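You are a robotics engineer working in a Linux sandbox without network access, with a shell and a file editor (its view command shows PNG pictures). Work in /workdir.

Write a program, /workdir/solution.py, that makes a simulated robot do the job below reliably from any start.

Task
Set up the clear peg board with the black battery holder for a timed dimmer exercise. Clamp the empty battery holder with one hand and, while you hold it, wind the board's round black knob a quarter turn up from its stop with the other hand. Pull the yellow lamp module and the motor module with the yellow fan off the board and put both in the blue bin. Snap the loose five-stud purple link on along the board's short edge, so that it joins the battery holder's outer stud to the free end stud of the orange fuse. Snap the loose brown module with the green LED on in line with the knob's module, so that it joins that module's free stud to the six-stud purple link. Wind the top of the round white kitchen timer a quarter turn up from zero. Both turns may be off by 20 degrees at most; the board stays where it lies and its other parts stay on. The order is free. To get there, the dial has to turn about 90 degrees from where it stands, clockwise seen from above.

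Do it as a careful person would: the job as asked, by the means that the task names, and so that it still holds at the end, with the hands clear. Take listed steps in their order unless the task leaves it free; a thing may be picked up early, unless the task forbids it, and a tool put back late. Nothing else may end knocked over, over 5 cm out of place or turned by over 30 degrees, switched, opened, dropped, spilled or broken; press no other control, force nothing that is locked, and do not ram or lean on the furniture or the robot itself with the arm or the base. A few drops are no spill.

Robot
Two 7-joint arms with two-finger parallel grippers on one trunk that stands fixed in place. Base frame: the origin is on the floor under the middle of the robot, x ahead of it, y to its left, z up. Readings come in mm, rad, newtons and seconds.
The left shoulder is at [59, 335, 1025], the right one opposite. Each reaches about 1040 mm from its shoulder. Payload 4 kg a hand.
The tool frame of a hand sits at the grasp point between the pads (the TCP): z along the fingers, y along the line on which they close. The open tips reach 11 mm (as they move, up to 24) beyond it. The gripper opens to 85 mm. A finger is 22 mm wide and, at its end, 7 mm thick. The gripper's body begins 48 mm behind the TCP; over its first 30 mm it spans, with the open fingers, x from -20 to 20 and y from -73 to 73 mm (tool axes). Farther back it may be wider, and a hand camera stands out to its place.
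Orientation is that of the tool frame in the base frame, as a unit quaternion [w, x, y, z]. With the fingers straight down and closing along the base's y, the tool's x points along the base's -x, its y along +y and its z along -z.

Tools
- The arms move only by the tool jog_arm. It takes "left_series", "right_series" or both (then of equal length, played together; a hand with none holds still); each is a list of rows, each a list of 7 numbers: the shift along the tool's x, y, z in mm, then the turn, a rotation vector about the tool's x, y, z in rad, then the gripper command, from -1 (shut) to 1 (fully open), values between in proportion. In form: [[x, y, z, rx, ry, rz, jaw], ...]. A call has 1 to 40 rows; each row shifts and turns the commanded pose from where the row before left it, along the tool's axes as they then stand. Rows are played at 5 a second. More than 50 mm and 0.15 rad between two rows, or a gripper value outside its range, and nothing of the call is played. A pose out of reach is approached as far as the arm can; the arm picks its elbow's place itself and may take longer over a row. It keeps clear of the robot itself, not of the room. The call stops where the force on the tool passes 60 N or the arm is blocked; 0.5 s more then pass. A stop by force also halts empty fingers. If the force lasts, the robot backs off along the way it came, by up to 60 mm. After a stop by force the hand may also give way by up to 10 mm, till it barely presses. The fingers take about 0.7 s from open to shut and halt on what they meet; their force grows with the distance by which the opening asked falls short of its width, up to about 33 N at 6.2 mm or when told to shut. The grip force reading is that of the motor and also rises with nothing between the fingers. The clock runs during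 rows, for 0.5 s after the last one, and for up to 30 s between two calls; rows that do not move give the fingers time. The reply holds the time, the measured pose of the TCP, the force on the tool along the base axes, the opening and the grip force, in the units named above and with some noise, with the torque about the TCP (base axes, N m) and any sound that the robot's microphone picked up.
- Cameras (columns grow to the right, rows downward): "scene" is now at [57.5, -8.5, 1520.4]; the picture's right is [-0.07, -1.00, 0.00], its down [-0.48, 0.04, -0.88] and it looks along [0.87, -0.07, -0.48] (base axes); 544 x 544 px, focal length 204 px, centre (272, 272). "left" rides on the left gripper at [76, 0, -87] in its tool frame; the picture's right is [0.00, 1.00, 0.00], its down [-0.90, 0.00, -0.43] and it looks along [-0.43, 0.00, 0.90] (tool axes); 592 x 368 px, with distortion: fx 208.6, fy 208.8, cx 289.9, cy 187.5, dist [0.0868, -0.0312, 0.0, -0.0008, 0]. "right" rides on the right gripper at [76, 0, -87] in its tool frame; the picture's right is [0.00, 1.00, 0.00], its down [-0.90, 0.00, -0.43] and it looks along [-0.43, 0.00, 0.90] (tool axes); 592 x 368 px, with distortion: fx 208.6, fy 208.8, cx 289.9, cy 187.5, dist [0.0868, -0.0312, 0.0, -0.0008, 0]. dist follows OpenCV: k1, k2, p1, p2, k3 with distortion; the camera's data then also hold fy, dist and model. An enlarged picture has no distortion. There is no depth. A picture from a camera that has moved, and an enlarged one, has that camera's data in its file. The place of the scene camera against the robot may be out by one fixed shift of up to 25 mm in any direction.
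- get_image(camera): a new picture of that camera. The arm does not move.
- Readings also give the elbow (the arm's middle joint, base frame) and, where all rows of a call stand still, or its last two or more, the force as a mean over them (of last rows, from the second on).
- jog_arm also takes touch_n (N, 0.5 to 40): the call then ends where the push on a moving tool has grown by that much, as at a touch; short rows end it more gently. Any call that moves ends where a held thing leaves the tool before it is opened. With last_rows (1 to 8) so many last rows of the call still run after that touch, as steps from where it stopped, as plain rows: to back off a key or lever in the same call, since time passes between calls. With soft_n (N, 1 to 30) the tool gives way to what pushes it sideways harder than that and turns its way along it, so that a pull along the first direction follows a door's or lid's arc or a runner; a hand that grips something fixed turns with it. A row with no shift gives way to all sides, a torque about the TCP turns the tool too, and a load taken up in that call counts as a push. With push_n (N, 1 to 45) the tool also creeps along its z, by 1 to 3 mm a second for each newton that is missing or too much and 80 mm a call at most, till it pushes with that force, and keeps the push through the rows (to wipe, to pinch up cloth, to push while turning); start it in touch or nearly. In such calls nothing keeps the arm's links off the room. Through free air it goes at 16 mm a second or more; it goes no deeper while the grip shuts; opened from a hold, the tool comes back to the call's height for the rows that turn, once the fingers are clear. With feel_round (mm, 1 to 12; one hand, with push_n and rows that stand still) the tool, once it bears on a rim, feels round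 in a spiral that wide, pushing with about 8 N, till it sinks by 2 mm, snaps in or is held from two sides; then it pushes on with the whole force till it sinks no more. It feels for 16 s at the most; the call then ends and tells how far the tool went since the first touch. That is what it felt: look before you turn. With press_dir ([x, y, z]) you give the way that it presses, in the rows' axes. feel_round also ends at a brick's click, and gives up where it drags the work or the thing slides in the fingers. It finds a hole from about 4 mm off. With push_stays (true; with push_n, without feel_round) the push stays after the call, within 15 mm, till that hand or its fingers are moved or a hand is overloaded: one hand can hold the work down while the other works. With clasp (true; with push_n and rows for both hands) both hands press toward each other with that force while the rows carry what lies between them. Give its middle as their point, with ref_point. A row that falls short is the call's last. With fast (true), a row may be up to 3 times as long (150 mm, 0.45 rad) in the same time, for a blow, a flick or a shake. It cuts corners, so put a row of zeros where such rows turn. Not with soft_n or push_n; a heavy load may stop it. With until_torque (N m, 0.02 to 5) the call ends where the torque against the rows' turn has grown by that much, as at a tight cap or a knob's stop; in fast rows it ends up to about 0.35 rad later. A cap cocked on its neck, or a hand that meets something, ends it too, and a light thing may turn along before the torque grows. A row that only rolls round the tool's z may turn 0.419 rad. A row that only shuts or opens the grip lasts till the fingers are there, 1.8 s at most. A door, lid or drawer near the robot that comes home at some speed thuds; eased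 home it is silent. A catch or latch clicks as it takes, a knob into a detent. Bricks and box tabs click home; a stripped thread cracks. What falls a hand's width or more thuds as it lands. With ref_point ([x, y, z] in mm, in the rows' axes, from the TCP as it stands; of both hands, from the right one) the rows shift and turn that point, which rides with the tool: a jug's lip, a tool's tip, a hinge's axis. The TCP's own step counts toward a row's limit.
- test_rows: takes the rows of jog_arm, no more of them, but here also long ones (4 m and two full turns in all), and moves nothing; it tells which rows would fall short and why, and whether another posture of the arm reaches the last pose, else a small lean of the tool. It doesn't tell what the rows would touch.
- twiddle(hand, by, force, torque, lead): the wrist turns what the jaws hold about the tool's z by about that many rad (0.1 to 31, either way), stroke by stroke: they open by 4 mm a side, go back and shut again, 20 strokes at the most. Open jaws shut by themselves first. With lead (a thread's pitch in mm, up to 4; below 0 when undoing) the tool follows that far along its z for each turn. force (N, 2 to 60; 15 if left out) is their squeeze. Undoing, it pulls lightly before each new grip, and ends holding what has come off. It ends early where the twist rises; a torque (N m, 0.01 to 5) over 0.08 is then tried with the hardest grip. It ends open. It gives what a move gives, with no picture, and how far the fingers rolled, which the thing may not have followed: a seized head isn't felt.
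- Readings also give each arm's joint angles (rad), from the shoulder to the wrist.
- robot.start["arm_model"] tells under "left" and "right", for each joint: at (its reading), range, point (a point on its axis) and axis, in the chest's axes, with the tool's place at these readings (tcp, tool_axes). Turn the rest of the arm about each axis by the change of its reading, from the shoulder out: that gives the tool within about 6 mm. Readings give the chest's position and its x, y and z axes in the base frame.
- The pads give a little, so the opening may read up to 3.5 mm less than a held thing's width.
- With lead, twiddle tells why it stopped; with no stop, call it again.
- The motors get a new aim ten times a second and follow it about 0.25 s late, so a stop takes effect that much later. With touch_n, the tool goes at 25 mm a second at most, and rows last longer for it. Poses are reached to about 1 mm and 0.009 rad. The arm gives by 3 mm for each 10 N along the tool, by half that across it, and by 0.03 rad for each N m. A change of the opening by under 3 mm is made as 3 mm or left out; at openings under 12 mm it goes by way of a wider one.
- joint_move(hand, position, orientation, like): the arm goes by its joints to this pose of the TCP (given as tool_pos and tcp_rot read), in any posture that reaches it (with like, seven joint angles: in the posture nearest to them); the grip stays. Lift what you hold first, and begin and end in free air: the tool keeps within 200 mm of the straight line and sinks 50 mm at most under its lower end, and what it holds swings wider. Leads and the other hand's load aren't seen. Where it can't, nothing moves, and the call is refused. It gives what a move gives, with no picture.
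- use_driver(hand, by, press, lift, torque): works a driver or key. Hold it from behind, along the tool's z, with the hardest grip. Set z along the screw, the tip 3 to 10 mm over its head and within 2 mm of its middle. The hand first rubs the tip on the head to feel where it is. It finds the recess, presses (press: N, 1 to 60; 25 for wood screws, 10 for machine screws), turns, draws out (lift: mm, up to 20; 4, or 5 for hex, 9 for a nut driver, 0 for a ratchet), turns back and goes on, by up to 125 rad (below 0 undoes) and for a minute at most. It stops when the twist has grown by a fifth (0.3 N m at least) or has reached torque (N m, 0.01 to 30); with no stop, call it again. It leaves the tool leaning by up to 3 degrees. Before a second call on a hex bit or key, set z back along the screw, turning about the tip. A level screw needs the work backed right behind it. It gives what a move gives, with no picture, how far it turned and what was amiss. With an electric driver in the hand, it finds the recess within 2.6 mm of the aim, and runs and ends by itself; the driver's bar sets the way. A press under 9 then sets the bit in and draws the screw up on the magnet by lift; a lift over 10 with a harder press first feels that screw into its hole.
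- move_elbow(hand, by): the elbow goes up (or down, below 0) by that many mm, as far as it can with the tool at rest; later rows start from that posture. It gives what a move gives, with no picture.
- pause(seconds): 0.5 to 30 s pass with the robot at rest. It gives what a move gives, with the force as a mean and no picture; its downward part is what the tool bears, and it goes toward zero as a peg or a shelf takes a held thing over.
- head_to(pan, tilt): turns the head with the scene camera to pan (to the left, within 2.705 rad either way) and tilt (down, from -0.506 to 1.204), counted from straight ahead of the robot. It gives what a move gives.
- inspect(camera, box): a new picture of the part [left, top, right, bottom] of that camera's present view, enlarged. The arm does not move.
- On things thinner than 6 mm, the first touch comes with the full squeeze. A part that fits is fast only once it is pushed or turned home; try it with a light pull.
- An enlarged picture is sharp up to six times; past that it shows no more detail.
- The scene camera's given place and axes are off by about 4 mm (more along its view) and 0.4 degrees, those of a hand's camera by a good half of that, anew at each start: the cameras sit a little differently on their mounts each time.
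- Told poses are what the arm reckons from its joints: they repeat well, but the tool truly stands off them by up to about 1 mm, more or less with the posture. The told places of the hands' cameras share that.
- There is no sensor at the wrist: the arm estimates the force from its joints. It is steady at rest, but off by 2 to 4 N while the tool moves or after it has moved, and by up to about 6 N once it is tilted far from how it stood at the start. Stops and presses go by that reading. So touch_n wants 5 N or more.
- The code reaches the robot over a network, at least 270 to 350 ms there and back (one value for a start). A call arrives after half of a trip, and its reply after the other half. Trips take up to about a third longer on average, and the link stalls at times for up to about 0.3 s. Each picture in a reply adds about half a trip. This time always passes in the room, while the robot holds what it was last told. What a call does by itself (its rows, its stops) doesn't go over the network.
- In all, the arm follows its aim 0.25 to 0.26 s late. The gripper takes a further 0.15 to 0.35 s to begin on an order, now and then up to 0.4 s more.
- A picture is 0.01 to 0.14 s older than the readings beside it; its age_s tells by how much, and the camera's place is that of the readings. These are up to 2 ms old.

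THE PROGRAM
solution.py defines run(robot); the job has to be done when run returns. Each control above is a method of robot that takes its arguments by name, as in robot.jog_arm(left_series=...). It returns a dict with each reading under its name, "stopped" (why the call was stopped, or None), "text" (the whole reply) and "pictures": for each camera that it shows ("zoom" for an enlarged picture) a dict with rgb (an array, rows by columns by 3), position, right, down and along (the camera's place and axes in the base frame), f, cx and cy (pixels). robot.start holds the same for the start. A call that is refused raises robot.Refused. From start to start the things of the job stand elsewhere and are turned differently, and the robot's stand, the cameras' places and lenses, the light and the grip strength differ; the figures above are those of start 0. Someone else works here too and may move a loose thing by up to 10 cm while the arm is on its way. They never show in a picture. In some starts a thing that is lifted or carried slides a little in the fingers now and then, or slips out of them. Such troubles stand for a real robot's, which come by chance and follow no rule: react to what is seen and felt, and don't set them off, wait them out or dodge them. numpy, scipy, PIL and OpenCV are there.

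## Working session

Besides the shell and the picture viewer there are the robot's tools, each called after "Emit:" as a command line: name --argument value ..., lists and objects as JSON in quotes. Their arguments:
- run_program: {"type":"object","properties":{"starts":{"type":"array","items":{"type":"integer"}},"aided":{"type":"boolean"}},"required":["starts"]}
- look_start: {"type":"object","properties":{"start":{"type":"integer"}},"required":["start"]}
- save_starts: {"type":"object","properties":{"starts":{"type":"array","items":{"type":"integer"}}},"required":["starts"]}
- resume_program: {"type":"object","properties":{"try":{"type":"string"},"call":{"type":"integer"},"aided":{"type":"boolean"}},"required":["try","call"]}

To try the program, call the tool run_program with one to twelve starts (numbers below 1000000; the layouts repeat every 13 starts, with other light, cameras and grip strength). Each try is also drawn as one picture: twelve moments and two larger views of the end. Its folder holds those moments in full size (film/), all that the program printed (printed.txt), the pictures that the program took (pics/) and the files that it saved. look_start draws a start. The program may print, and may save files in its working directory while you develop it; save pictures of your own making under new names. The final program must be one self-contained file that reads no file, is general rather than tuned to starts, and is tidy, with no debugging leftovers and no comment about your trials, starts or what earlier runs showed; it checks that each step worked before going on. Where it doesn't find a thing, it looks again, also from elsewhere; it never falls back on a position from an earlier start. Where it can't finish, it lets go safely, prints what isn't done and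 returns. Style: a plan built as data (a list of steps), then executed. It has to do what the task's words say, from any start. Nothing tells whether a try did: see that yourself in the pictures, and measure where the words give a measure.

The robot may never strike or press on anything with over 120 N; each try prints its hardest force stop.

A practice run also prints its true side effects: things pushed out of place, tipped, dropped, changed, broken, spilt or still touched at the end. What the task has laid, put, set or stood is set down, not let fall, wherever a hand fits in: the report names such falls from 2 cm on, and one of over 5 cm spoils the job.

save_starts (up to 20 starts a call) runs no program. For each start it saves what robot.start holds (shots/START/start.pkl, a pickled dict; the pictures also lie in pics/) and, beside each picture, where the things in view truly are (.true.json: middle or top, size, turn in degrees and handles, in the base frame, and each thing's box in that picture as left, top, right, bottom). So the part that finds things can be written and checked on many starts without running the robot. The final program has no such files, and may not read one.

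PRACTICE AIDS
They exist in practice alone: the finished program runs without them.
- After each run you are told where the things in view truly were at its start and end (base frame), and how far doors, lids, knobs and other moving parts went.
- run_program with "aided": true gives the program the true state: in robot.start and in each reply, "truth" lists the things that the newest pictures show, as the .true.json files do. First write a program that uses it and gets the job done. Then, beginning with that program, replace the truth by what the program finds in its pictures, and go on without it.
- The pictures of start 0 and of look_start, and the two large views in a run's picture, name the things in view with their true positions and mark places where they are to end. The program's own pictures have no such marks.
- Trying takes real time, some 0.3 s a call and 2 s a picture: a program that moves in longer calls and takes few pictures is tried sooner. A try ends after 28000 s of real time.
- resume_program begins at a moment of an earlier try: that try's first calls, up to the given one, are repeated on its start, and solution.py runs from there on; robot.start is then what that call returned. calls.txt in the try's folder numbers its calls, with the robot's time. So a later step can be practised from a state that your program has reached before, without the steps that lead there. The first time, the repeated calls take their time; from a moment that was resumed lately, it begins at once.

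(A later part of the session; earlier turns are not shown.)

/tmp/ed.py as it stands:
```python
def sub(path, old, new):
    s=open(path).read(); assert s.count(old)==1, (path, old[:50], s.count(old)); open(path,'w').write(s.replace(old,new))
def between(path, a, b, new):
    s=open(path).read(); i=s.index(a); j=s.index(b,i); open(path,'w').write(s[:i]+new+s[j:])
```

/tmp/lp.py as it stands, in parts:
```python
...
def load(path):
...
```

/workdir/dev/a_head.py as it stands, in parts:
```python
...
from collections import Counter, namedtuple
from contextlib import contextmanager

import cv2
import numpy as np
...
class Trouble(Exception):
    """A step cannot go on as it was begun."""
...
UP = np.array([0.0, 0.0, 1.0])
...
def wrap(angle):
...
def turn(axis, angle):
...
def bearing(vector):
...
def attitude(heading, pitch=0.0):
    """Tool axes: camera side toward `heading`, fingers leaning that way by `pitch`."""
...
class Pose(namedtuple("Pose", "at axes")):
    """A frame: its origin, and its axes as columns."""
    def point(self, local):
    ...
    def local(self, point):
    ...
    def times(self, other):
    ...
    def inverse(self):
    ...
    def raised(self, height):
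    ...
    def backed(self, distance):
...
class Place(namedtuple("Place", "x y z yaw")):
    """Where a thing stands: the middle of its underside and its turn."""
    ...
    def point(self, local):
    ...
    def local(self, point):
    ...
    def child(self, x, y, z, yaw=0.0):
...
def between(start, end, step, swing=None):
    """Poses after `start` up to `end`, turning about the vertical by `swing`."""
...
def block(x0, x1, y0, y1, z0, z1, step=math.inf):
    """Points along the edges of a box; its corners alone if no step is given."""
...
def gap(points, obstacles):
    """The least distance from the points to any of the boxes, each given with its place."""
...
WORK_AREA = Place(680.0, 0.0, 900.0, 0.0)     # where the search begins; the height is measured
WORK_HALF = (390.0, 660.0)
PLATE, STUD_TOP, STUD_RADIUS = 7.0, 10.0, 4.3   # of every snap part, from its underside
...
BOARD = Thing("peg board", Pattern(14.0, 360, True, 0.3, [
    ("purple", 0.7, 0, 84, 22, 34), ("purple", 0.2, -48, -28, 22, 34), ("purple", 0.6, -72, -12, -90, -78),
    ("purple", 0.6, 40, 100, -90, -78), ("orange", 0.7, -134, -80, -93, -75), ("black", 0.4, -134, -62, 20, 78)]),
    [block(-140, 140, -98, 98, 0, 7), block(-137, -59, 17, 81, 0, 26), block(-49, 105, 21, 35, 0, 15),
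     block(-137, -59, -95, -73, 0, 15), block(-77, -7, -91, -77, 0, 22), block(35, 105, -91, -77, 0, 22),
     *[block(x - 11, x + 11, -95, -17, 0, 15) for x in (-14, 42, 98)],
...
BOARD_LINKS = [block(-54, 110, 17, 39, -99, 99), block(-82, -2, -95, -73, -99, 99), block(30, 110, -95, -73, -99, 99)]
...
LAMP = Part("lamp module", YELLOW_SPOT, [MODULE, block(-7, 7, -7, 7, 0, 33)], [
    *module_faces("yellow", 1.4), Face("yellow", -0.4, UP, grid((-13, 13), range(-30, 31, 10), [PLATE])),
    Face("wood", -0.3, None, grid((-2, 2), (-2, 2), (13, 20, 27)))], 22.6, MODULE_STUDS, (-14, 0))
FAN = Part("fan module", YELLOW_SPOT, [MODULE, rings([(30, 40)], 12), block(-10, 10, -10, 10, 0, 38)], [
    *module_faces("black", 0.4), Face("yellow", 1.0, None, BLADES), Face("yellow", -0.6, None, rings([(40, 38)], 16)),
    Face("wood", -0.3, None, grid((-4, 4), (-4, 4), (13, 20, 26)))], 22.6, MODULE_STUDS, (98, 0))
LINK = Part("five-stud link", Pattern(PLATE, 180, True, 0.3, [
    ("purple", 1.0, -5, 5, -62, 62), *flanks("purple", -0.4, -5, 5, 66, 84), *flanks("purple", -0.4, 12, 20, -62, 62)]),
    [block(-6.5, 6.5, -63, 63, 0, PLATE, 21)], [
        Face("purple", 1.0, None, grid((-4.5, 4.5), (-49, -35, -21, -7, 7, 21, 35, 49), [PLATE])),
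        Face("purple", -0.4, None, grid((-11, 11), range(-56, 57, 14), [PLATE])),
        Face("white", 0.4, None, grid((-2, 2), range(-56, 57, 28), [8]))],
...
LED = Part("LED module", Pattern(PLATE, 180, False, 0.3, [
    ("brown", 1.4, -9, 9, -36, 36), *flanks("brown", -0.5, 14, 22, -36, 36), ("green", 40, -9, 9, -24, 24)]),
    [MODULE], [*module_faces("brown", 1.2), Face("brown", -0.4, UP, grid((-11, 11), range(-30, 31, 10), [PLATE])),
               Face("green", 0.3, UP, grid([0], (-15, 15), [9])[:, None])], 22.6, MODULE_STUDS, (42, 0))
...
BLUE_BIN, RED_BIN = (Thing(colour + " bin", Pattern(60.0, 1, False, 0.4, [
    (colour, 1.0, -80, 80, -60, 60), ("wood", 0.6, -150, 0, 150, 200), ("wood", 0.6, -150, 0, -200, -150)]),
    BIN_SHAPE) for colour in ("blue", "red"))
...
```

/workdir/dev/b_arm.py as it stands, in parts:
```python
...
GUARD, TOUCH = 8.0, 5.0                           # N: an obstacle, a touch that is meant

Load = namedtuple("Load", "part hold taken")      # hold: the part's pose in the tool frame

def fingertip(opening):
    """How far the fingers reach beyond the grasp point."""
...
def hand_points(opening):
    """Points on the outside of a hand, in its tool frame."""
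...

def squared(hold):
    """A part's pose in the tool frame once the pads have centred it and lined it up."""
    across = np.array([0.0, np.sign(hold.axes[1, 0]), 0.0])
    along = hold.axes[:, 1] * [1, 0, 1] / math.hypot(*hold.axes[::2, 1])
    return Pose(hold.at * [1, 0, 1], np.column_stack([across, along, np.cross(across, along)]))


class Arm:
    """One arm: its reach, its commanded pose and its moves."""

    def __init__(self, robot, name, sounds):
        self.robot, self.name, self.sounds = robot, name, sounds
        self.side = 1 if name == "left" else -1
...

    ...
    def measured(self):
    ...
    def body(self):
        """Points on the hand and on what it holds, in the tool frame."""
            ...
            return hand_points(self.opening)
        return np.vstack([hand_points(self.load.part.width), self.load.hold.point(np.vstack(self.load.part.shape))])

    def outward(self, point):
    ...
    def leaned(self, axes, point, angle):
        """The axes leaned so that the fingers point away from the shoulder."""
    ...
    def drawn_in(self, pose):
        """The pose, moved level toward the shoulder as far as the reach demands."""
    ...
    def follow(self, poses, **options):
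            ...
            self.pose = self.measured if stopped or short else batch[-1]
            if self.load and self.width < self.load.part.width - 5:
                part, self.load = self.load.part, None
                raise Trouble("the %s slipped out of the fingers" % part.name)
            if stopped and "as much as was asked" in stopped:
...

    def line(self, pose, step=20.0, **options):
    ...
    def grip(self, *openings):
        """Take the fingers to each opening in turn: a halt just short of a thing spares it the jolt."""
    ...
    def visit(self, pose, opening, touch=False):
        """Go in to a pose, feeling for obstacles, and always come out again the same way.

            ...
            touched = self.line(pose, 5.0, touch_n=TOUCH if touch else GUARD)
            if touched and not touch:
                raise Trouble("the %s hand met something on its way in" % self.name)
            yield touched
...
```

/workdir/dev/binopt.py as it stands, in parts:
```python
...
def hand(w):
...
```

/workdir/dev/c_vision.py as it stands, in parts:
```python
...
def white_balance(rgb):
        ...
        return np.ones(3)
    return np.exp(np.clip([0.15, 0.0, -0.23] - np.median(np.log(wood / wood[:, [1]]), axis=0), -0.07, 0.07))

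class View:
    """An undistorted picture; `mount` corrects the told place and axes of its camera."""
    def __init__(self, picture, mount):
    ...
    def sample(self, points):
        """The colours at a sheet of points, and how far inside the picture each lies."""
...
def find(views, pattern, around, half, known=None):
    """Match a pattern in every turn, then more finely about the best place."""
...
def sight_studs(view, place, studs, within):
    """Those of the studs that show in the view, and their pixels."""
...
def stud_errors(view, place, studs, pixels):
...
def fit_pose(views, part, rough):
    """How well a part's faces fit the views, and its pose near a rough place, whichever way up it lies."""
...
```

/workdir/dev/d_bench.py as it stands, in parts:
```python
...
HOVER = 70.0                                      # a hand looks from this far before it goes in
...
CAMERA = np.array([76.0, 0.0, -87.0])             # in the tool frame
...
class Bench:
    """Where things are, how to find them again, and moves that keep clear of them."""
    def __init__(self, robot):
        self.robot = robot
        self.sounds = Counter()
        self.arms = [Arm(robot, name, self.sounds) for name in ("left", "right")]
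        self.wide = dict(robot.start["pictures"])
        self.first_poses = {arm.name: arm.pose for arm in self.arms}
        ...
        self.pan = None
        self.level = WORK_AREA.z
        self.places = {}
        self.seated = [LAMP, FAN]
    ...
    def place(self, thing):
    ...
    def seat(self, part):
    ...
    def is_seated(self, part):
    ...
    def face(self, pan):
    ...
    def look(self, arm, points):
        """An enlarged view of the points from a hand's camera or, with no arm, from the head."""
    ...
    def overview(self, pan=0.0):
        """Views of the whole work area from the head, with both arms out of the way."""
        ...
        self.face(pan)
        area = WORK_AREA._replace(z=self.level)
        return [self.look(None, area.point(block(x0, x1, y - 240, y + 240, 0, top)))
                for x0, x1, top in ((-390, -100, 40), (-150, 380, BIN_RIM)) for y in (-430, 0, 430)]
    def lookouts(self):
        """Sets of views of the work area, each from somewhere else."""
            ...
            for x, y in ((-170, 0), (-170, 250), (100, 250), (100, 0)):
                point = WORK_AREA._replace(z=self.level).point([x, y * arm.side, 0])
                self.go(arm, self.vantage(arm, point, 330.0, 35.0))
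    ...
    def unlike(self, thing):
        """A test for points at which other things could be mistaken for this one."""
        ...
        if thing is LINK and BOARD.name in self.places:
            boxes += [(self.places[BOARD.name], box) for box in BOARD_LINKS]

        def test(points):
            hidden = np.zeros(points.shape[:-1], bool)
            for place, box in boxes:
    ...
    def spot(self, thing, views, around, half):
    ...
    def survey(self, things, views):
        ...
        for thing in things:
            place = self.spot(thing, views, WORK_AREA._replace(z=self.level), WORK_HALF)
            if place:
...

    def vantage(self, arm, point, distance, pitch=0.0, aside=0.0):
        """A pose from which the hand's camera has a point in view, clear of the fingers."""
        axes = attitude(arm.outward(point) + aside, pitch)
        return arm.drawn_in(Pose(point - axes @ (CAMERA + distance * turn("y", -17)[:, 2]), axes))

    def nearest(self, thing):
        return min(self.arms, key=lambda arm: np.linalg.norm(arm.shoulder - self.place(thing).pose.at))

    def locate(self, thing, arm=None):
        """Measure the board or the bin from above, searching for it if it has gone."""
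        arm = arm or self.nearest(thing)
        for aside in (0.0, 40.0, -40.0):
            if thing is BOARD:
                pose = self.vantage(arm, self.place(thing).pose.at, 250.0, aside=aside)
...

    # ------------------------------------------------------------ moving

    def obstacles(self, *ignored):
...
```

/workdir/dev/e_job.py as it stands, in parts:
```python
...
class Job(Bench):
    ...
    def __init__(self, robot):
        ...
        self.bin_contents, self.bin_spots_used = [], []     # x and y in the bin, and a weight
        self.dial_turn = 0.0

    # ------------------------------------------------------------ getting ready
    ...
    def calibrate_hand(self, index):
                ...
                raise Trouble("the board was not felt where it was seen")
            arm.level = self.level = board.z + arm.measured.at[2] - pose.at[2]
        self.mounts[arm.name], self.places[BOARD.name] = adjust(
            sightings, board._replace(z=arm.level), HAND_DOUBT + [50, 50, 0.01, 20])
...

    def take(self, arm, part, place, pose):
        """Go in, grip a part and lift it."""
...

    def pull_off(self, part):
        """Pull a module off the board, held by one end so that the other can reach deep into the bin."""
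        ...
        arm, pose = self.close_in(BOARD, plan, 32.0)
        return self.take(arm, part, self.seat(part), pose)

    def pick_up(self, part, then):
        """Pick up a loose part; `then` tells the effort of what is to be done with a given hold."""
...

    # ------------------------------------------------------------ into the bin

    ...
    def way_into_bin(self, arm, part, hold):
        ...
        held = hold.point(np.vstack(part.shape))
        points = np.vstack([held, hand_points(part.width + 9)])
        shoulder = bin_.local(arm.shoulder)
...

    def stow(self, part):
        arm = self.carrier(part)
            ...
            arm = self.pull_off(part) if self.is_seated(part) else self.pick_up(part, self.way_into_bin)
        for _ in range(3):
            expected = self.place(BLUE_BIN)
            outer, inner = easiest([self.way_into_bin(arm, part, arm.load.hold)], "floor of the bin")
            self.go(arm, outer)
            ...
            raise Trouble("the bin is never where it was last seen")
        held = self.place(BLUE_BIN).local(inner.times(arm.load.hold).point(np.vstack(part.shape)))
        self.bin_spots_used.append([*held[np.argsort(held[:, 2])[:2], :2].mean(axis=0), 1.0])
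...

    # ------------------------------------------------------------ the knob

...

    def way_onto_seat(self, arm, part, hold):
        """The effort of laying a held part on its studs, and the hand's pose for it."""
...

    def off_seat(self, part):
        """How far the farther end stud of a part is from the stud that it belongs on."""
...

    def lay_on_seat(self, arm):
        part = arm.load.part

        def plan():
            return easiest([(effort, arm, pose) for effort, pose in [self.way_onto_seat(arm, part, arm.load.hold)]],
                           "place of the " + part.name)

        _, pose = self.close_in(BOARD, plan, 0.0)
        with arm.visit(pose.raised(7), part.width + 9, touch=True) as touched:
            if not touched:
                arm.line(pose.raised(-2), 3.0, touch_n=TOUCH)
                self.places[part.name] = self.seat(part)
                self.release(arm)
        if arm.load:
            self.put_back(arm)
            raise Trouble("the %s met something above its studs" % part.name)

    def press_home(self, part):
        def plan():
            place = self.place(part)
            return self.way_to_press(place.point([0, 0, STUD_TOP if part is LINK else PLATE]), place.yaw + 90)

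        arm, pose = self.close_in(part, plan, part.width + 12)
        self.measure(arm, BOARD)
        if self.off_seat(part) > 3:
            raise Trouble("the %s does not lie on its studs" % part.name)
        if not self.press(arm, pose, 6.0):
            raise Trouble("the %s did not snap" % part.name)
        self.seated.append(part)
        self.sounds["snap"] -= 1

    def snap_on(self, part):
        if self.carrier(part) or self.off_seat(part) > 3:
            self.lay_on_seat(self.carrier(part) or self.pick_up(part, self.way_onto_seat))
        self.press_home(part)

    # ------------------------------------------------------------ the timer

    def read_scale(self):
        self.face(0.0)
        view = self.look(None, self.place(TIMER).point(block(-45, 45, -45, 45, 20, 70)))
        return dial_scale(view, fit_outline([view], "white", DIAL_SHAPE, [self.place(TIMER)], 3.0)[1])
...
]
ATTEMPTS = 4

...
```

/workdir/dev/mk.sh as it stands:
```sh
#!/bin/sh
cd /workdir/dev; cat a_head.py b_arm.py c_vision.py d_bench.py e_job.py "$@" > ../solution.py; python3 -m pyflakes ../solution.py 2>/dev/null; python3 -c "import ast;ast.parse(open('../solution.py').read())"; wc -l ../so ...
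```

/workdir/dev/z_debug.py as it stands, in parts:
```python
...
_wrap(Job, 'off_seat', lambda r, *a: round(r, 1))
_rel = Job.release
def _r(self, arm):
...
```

```bash
cd /workdir/dev; python3 - <<'E'
exec(open('/tmp/ed.py').read())
A,B,C,D,J='a_head.py','b_arm.py','c_vision.py','d_bench.py','e_job.py'
sub(C,'[0.15, 0.0, -0.23]','[0.15, 0.0, -0.24]')
sub(A,'block(-140, 140, -98, 98, 0, 7)','block(-140, 140, -98, 98, 0, 5)')
# ---- arm
sub(B,'''Load = namedtuple("Load", "part hold taken")      # hold: the part's pose in the tool frame''',
'''# A held part, its pose in the tool frame, its width between the fingers, and the hand's pose when it took it.
Load = namedtuple("Load", "part hold width taken")''')
between(B,'def squared(hold):','class Arm:','''def squared(hold):
    """A part's pose in the tool frame once the pads have centred it and lined it up."""
    across = hold.axes[:, np.argmax(np.abs(hold.axes[1]))]
    axes = Rotation.align_vectors([[0.0, np.sign(across[1]), 0.0]], [across])[0].as_matrix() @ hold.axes
    pinched = np.array([0.0, hold.local([0.0, 0.0, fingertip(0)])[1], STUD_TOP / 2])
    return Pose(hold.point(pinched) * [1, 0, 1] - axes @ pinched, axes)


''')
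sub(B,'''    def __init__(self, robot, name, sounds):
        self.robot, self.name, self.sounds = robot, name, sounds''','''    def __init__(self, robot, name, sounds, slips):
        self.robot, self.name, self.sounds, self.slips = robot, name, sounds, slips''')
sub(B,'hand_points(self.load.part.width), self','hand_points(self.load.width), self')
sub(B,'''            if self.load and self.width < self.load.part.width - 5:
                part, self.load = self.load.part, None
''','''            if self.load and self.width < min(self.load.width / 2, 3.0):
                part, self.load = self.load.part, None
                self.slips[part.name] = self.pose.at
''')
sub(B,'self.width < min(self.load.width / 2, 3.0)','self.width < 3')
sub(B,'''            if touched and not touch:
''','''            if touched and not touch and np.linalg.norm(self.pose.at - pose.at) > 3:
''')
# ---- bench
sub(D,'''        self.sounds = Counter()
        self.arms = [Arm(robot, name, self.sounds) for name in ("left", "right")]''','''        self.sounds = Counter()
        self.slips = {}                           # where a hand was when it lost a part
        self.arms = [Arm(robot, name, self.sounds, self.slips) for name in ("left", "right")]''')
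sub(D,'''        self.level = WORK_AREA.z
        self.places = {}''','''        self.area = WORK_AREA
        self.places = {}''')
sub(D,'''        area = WORK_AREA._replace(z=self.level)
        return [self.look(None, area.point(''','''        return [self.look(None, self.area.point(''')
sub(D,'WORK_AREA._replace(z=self.level).point([x','self.area.point([x')
sub(D,'self.spot(thing, views, WORK_AREA._replace(z=self.level), WORK_HALF)','self.spot(thing, views, self.area, WORK_HALF)')
sub(J,'''            arm.level = self.level = board.z + arm.measured.at[2] - pose.at[2]
''','''            arm.level = board.z + arm.measured.at[2] - pose.at[2]
        self.area = WORK_AREA._replace(z=arm.level)
''')
sub(D,'''            boxes += [(self.places[BOARD.name], box) for box in BOARD_LINKS]
''','''            boxes += [(self.places[BOARD.name], box) for box in BOARD_LINKS]
        if thing is LAMP and self.is_seated(FAN):
            boxes += [(self.seat(FAN), block(-55, 55, -55, 55, -99, 99))]
''')
between(D,'    def vantage(self','    def locate(self','''    def vantage(self, arm, point, distance, pitch=0.0, aside=0.0):
        """A pose in free air from which the hand's camera has a point in view, clear of the fingers."""
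        axes = attitude(arm.outward(point) + aside, pitch)
        for farther in range(0, 200, 20):
            pose = arm.drawn_in(Pose(point - axes @ (CAMERA + (distance + farther) * turn("y", -17)[:, 2]), axes))
            if gap(pose.point(arm.body()), self.obstacles()) > 15:
                break
        return pose

    def nearest(self, place):
        return min(self.arms, key=lambda arm: np.linalg.norm(arm.shoulder - place.pose.at))

''')
sub(D,'arm or self.nearest(thing)','arm or self.nearest(self.place(thing))')
sub(D,'''    # ------------------------------------------------------------ moving
''','''    def views_around(self, place):
        """Views of a place from the head and, from three sides, from a hand."""
        arm, middle = self.nearest(place), place.point([0, 0, 15])
        box = middle + block(-100, 100, -100, 100, -15, 35)
        self.park()
        self.face(0.0)
        views = [self.look(None, box)]
        arm.opening = 85.0
        for pitch, aside in ((-20, 80 * arm.side), (15, 0), (-20, -80 * arm.side)):
            self.go(arm, self.vantage(arm, middle, 260.0, pitch, aside))
            views.append(self.look(arm, box))
        return [view for view in views if view.sample([[middle]])[1].min() > 10]

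    def find_fallen(self, part):
        """The pose of a part that may lie any way up, or None if it is not seen outside the bins."""
        for views in self.lookouts():
            rough = self.spot(part, views, self.area, WORK_HALF)
            if rough:
                score, pose = fit_pose(self.views_around(rough), part, rough)
                if score > 0.35:
                    return pose
        return None

    # ------------------------------------------------------------ moving
''')
# ---- job
sub(J,'''        self.dial_turn = 0.0
''','''        self.rests = {}                                     # where each loose part lay on the bench
        self.dial_turn = 0.0
''')
between(J,'    def take(self','    def pull_off(','''    def take(self, arm, part, lying, pose):
        """Go in, grip a part and lift it."""
        hold = squared(pose.inverse().times(lying))
        width = part.width if abs(hold.axes[1, 0]) > 0.5 else STUD_TOP
        with arm.visit(pose, arm.opening):
            arm.grip(0.0)
            if abs(arm.width - width) > 3:
                raise Trouble("the fingers did not close on the %s" % part.name)
            arm.load = Load(part, squared(arm.measured.inverse().times(lying)), width, arm.pose)
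            self.seated = [other for other in self.seated if other is not part]
            self.places.pop(part.name, None)
            self.slips.pop(part.name, None)
            pops = self.sounds["pop"]
            try:
                arm.line(pose.raised(24), 4.0)
            finally:
                self.sounds["pop"] = max(pops, self.sounds["pop"] - 1)    # the part's own
        return arm

''')
sub(J,'return self.take(arm, part, self.seat(part), pose)','return self.take(arm, part, self.seat(part).pose, pose)')
between(J,'    def pick_up(self','    # ------------------------------------------------------------ into the bin','''    def way_to_grip(self, part, lying, then, alongs, pitches):
        """The hand, its pose and its opening for a loose part; `then` tells the effort of going on with a hold."""
        edge_up = abs(lying.axes[2, 0])
        heading = bearing(lying.axes[:, 2 if edge_up > 0.7 else 0])
        opening = np.abs(turn("z", heading)[:, 0] @ lying.axes) @ [part.width, 0.0, STUD_TOP] + 12
        points = np.vstack([hand_points(opening), hand_points(opening - 12)])
        obstacles = self.obstacles() + [(lying, box) for box in part.shape[1:]]
        options = []
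        for arm, along in itertools.product(self.arms, alongs):
            tip = lying.point([0, along, STUD_TOP / 2]) - UP * (3 + 3.5 * edge_up)
            tip[2] = max(tip[2], arm.level + 2)
            grips = []
            for end, pitch, lean in itertools.product((90, -90), pitches, (0, 4, 8, 12)):
                axes = arm.leaned(attitude(heading + end, pitch), tip, lean)
                pose = Pose(tip + UP * 0.15 * (lean + abs(pitch)), axes).backed(fingertip(part.width))
                grips.append((self.effort(arm, pose, points, obstacles) + 2 * lean + abs(along) + 0.3 * abs(pitch), pose))
            options += [(effort + then(arm, part, squared(pose.inverse().times(lying)))[0], arm, pose, opening)
                        for effort, pose in sorted(grips, key=lambda grip: grip[0])[:2] if effort < math.inf]
        return easiest(options, part.name)

    def pick_up(self, part, then):
        """Pick up a part that lies flat, near its middle."""
        arm, pose = self.close_in(
            part, lambda: self.way_to_grip(part, self.place(part).pose, then, (0, 14, -14), [0])[:2], part.width + 12)
        self.rests.setdefault(part.name, self.place(part))
        return self.take(arm, part, self.place(part).pose, pose)

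    def pick_fallen(self, part, lying, then):
        arm, pose, opening = self.way_to_grip(part, lying, then, (0, 14, -14, 28, -28), (0, 20, -20, 38, -38))
        arm.opening = opening
        self.go(arm, arm.drawn_in(pose.backed(HOVER)))
        return self.take(arm, part, lying, pose)

    def release(self, arm):
        width, arm.load = arm.load.width, None
        arm.grip(width + 9)

    def set_down(self, arm, pose):
        """Lower a held part to a pose of the hand, or as far as it goes, and let go."""
        part, hold, width, _ = arm.load
        self.go(arm, arm.drawn_in(pose.backed(HOVER)))
        with arm.visit(pose.raised(8), width + 9, touch=True) as touched:
            if not touched:
                arm.line(pose.raised(-3), 3.0, touch_n=TOUCH)
            self.release(arm)
        lying = pose.times(hold)
        self.places[part.name] = Place(*lying.at, bearing(lying.axes[:, 0]))

''')
sub(J,'''        points = np.vstack([held, hand_points(part.width + 9)])''','''        points = np.vstack([held, hand_points(part.width + 9)])''')
between(J,'''    def stow(self, part):''','''        for _ in range(3):
            expected = self.place(BLUE_BIN)''','''    def lower_into_bin(self, arm):
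        part, hold, width, _ = arm.load
''')
sub(J,'self.way_into_bin(arm, part, arm.load.hold)], "floor','self.way_into_bin(arm, part, hold)], "floor')
between(J,'        held = self.place(BLUE_BIN).local(inner','    # ------------------------------------------------------------ the knob','''        held = self.place(BLUE_BIN).local(inner.times(hold).point(np.vstack(part.shape)))
        self.bin_spots_used.append([*held[np.argsort(held[:, 2])[:2], :2].mean(axis=0), 1.0])
        with arm.visit(Pose(inner.at + 0.12 * (outer.at - inner.at), inner.axes), width + 9):
            arm.line(inner.raised(-3), 3.0, touch_n=TOUCH)
            self.release(arm)

    def by_bin(self, point, margin):
        return np.all(np.abs(self.place(BLUE_BIN).local(point)[:2]) < np.add([67, 108], margin))

    def stow(self, part):
        """Put a module in the bin, from its seat or from wherever it has fallen."""
        if self.is_seated(part):
            self.look_into_bin()
            self.pull_off(part)
        elif not self.carrier(part):
            lying = self.find_fallen(part)
            if lying and not self.by_bin(lying.at, 0):
                self.pick_fallen(part, lying, self.way_into_bin)
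            elif lying or part.name not in self.slips or self.by_bin(self.slips[part.name], 80):
                return
            else:
                raise Trouble("the %s is nowhere to be seen" % part.name)
        self.lower_into_bin(self.carrier(part))
        if self.spot(part, self.overview(), self.area, WORK_HALF):
            raise Trouble("something yellow lies outside the bin")

''')
between(J,'    def way_onto_seat(self','    def off_seat(','''    def way_onto(self, place, arm, part, hold):
        """The effort of laying a held part on a place, and the hand's pose for it."""
        poses = [place.child(0, 0, 0, end).pose.times(hold.inverse()) for end in (0, 180)]
        return min(((self.effort(arm, pose, hand_points(part.width + 9), self.obstacles(BOARD)), pose) for pose in poses),
                   key=lambda option: option[0])

''')
between(J,'    def lay_on_seat(self','    def press_home(','''    def lay_on_seat(self, arm):
        part, _, width, taken = arm.load

        def plan():
            return arm, *easiest([self.way_onto(self.seat(part), arm, part, arm.load.hold)], "place of the " + part.name)

        _, pose = self.close_in(BOARD, plan, 0.0)
        self.sight_hold(arm)
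        with arm.visit(pose.raised(7), width + 9, touch=True) as touched:
            if not touched:
                arm.line(pose.raised(-2), 3.0, touch_n=TOUCH)
                self.places[part.name] = self.seat(part)
                self.release(arm)
        if arm.load:
            self.set_down(arm, taken)
            raise Trouble("the %s met something above its studs" % part.name)

    def sight_hold(self, arm):
        part, hold = arm.load[:2]
        lying = arm.measured.times(hold)
        view = self.look(arm, lying.point(block(-25, 25, -70, 70, 0, PLATE)))
        studs, pixels = sight_studs(view, lying, part.studs, 7.0)
        errors = stud_errors(view, lying, studs, pixels) @ lying.axes[:2, :2]
        return hold.point(studs)[:, 0], errors * [1, np.sign(hold.axes[0, 1])]

    def lay_flat(self, part):
        """Take a part that lies askew back to where it lay on the bench."""
        lying = self.find_fallen(part)
        if not lying:
            raise Trouble("the %s is nowhere to be seen" % part.name)
        way_back = partial(self.way_onto, self.rests[part.name])
        arm = self.pick_fallen(part, lying, way_back)
        self.set_down(arm, way_back(arm, part, arm.load.hold)[1])

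''')
between(J,'    def snap_on(self','    # ------------------------------------------------------------ the timer','''    def snap_on(self, part):
        if not self.carrier(part):
            if part.name in self.slips or (
                    part.name in self.rests and self.over_board(self.place(part)) and self.off_seat(part) > 8):
                self.lay_flat(part)
            self.pick_up(part, partial(self.way_onto, self.seat(part)))
        self.lay_on_seat(self.carrier(part))
        self.press_home(part)

''')
sub(J,'                self.put_back(arm)\n','                self.set_down(arm, arm.load.taken)\n')
sub(J,'ATTEMPTS = 4','ATTEMPTS = 6')
sub(A,'from contextlib import contextmanager\n','from contextlib import contextmanager\nfrom functools import partial\n')
Z='z_debug.py'
sub(Z,'_rel = Job.release','''def _held(s, arm):
    t = _P.last.get(_NAMES[arm.load.part.name]); P = arm.measured.times(arm.load.hold)
    return t and (P.local(t['centre']).round(1).tolist(), np.sign(arm.load.hold.axes[0, 1]), t['tilt'])
_wrap(Job, 'sight_hold', lambda r, s, arm: (r[0].round().tolist(), r[1].round(1).tolist(), _held(s, arm)))
_wrap(None, 'fit_pose', lambda r, v, part, rough: (len(v), round(float(r[0]), 2), np.array(rough), r[1].at, round(math.degrees(math.acos(r[1].axes[2, 2]))), round(bearing(r[1].axes[:, 0])), (lambda t: t and (t['centre'], t['yaw'], t['tilt']))(_P.T.get(_NAMES[part.name]))))
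_rel = Job.release''')
E
grep -n "self.level\|\.length\|put_back\|way_onto_seat" [a-e]_*.py; ./mk.sh z_debug.py
cat > /tmp/q10.py <<'E'
exec(open('/tmp/lp.py').read()); import pickle,time
for f in sorted(glob.glob('/workdir/runs/05[34]_*/shots.pkl')):
  for s in pickle.load(open(f,'rb')):
    part={p.name:p for p in (LAMP,FAN,LINK,LED)}[s['part']]; c=np.array(s['truth']['centre'])
    V=[View(p,m) for p,m in s['views']]; V=[v for v in V if v.sample(c[None,None])[1][0,0]>10]
    b=Bench.__new__(Bench); b.places={k:Place(*v) for k,v in s['places'].items()}; b.seated=[FAN] if part is LAMP else []
    sc0,rough=find(V[:1],part.pattern,Place(*s['point'][:2],s['level'],0),(250,250),b.unlike(part))
    t=time.time(); sc,P=fit_pose(V,part,rough if sc0>part.pattern.least else Place(*c[:2],s['level'],0))
    mid={'lamp module':16,'fan module':16.8,'five-stud link':5,'LED module':6}[part.name]
    print(f[14:25],part.name[:4],len(V),'rough %.2f'%sc0,np.round(rough.pose.at-c)[:2],'fit %.2f'%sc,'err',P.point([0,0,mid])-c,'tilt',round(math.degrees(math.acos(P.axes[2,2]))),s['truth']['tilt'],'yaw',round(wrap(2*(bearing(P.axes[:,0])-s['truth']['yaw']))/2),'%.0fs'%(time.time()-t))
E
python3 /tmp/q10.py
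```

```text
b_arm.py:50:        self.level = WORK_AREA.z                  # the bench's height as this arm reckons it
1693 ../solution.py
053_start0/ lamp 4 rough 0.51 [-16. -18.] fit 0.79 err [ 0.9 -0.7 -1.5] tilt 11 12 yaw 0 2s
053_start0/ fan  4 rough 0.45 [40.  5.] fit 0.85 err [-0.3 -0.4 -0.2] tilt 80 83 yaw 2 3s
053_start10 lamp 4 rough 0.50 [-12.  17.] fit 0.47 err [ 0.2 -1.3 -1.9] tilt 19 15 yaw -1 2s
053_start10 fan  4 rough 0.54 [14. 73.] fit 0.18 err [17.9 46.4  5.8] tilt 112 71 yaw 41 3s
053_start12 lamp 4 rough 0.47 [-25.   3.] fit 0.25 err [  6.2 -15.3  13. ] tilt 32 5 yaw 38 3s
053_start12 fan  3 rough 0.75 [-25.   6.] fit 0.72 err [ 1.7  0.4 -2. ] tilt 80 77 yaw 0 3s
053_start2/ lamp 4 rough 0.39 [-25.  17.] fit 0.81 err [-0.5  2.1 -1.5] tilt 1 0 yaw -1 2s
053_start2/ fan  4 rough 0.40 [-30.  11.] fit 0.82 err [-2.3  1.7  1.3] tilt 174 180 yaw 0 3s
053_start3/ lamp 4 rough 0.43 [-32.   7.] fit 0.73 err [-1.2 -1.  -0.7] tilt 2 0 yaw 0 2s
053_start3/ fan  5 rough 0.70 [29.  2.] fit 0.85 err [-0.2 -0.2 -0.7] tilt 19 18 yaw -1 3s
053_start5/ lamp 4 rough 0.49 [-22. -22.] fit 0.54 err [ 0.8 -0.7  0.6] tilt 5 0 yaw -1 3s
053_start5/ fan  5 rough 0.69 [20.  2.] fit 1.06 err [ 0.7  0.1 -0.3] tilt 14 13 yaw 0 3s
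053_start7/ lamp 4 rough 0.34 [ -8. -18.] fit 0.86 err [-0.7 -0.8 -0.6] tilt 20 18 yaw -1 2s
053_start7/ fan  5 rough 0.54 [ 54. 102.] fit 0.24 err [54.4 77.2 16.5] tilt 75 77 yaw 78 4s
053_start9/ lamp 5 rough 0.45 [-11.   5.] fit 0.60 err [ 0.2  0.4 -0.5] tilt 15 16 yaw 1 2s
053_start9/ fan  4 rough 0.46 [ -4. 114.] fit 0.38 err [ 13.1 125.5   4.9] tilt 139 86 yaw -13 3s
054_start1/ five 4 rough 0.81 [-2. -1.] fit 1.10 err [-0.9  0.2 -1.3] tilt 16 155 yaw 0 1s
054_start1/ LED  4 rough 0.00 [-12.  46.] fit 0.43 err [-1.   0.4  3.6] tilt 152 159 yaw -9 2s
054_start10 five 4 rough 0.64 [6. 3.] fit 1.10 err [ 1.1 -0.3 -3.3] tilt 0 0 yaw 0 1s
054_start10 LED  4 rough 0.62 [6. 1.] fit 0.69 err [ 1.5 -0.8 -2.5] tilt 8 0 yaw 0 2s
054_start11 five 4 rough 0.68 [-1. -2.] fit 1.24 err [ 0.9 -0.2 -2.2] tilt 5 9 yaw 0 1s
054_start11 LED  4 rough 0.82 [9. 2.] fit 0.83 err [-0.8  0.8  0.2] tilt 22 21 yaw -1 2s
054_start4/ five 4 rough 0.57 [-2.  1.] fit 1.19 err [-1.3 -0.3  3.1] tilt 175 3 yaw 0 1s
054_start4/ LED  4 rough 0.74 [ 6. -0.] fit 0.89 err [-1.4  0.4 -0.7] tilt 13 13 yaw 1 2s
054_start6/ five 4 rough 0.66 [-4. -1.] fit 1.16 err [-0.8 -0.7 -1.3] tilt 7 11 yaw 0 1s
054_start6/ LED  4 rough 0.00 [50. 65.] fit 0.47 err [-0.1  1.   1.3] tilt 158 166 yaw 2 2s
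054_start8/ five 4 rough 0.61 [9. 3.] fit 1.21 err [ 0.7  0.5 -2. ] tilt 2 0 yaw 0 1s
054_start8/ LED  4 rough 0.74 [10.  2.] fit 0.64 err [-0.7  0.  -0.4] tilt 10 0 yaw 0 2s
```

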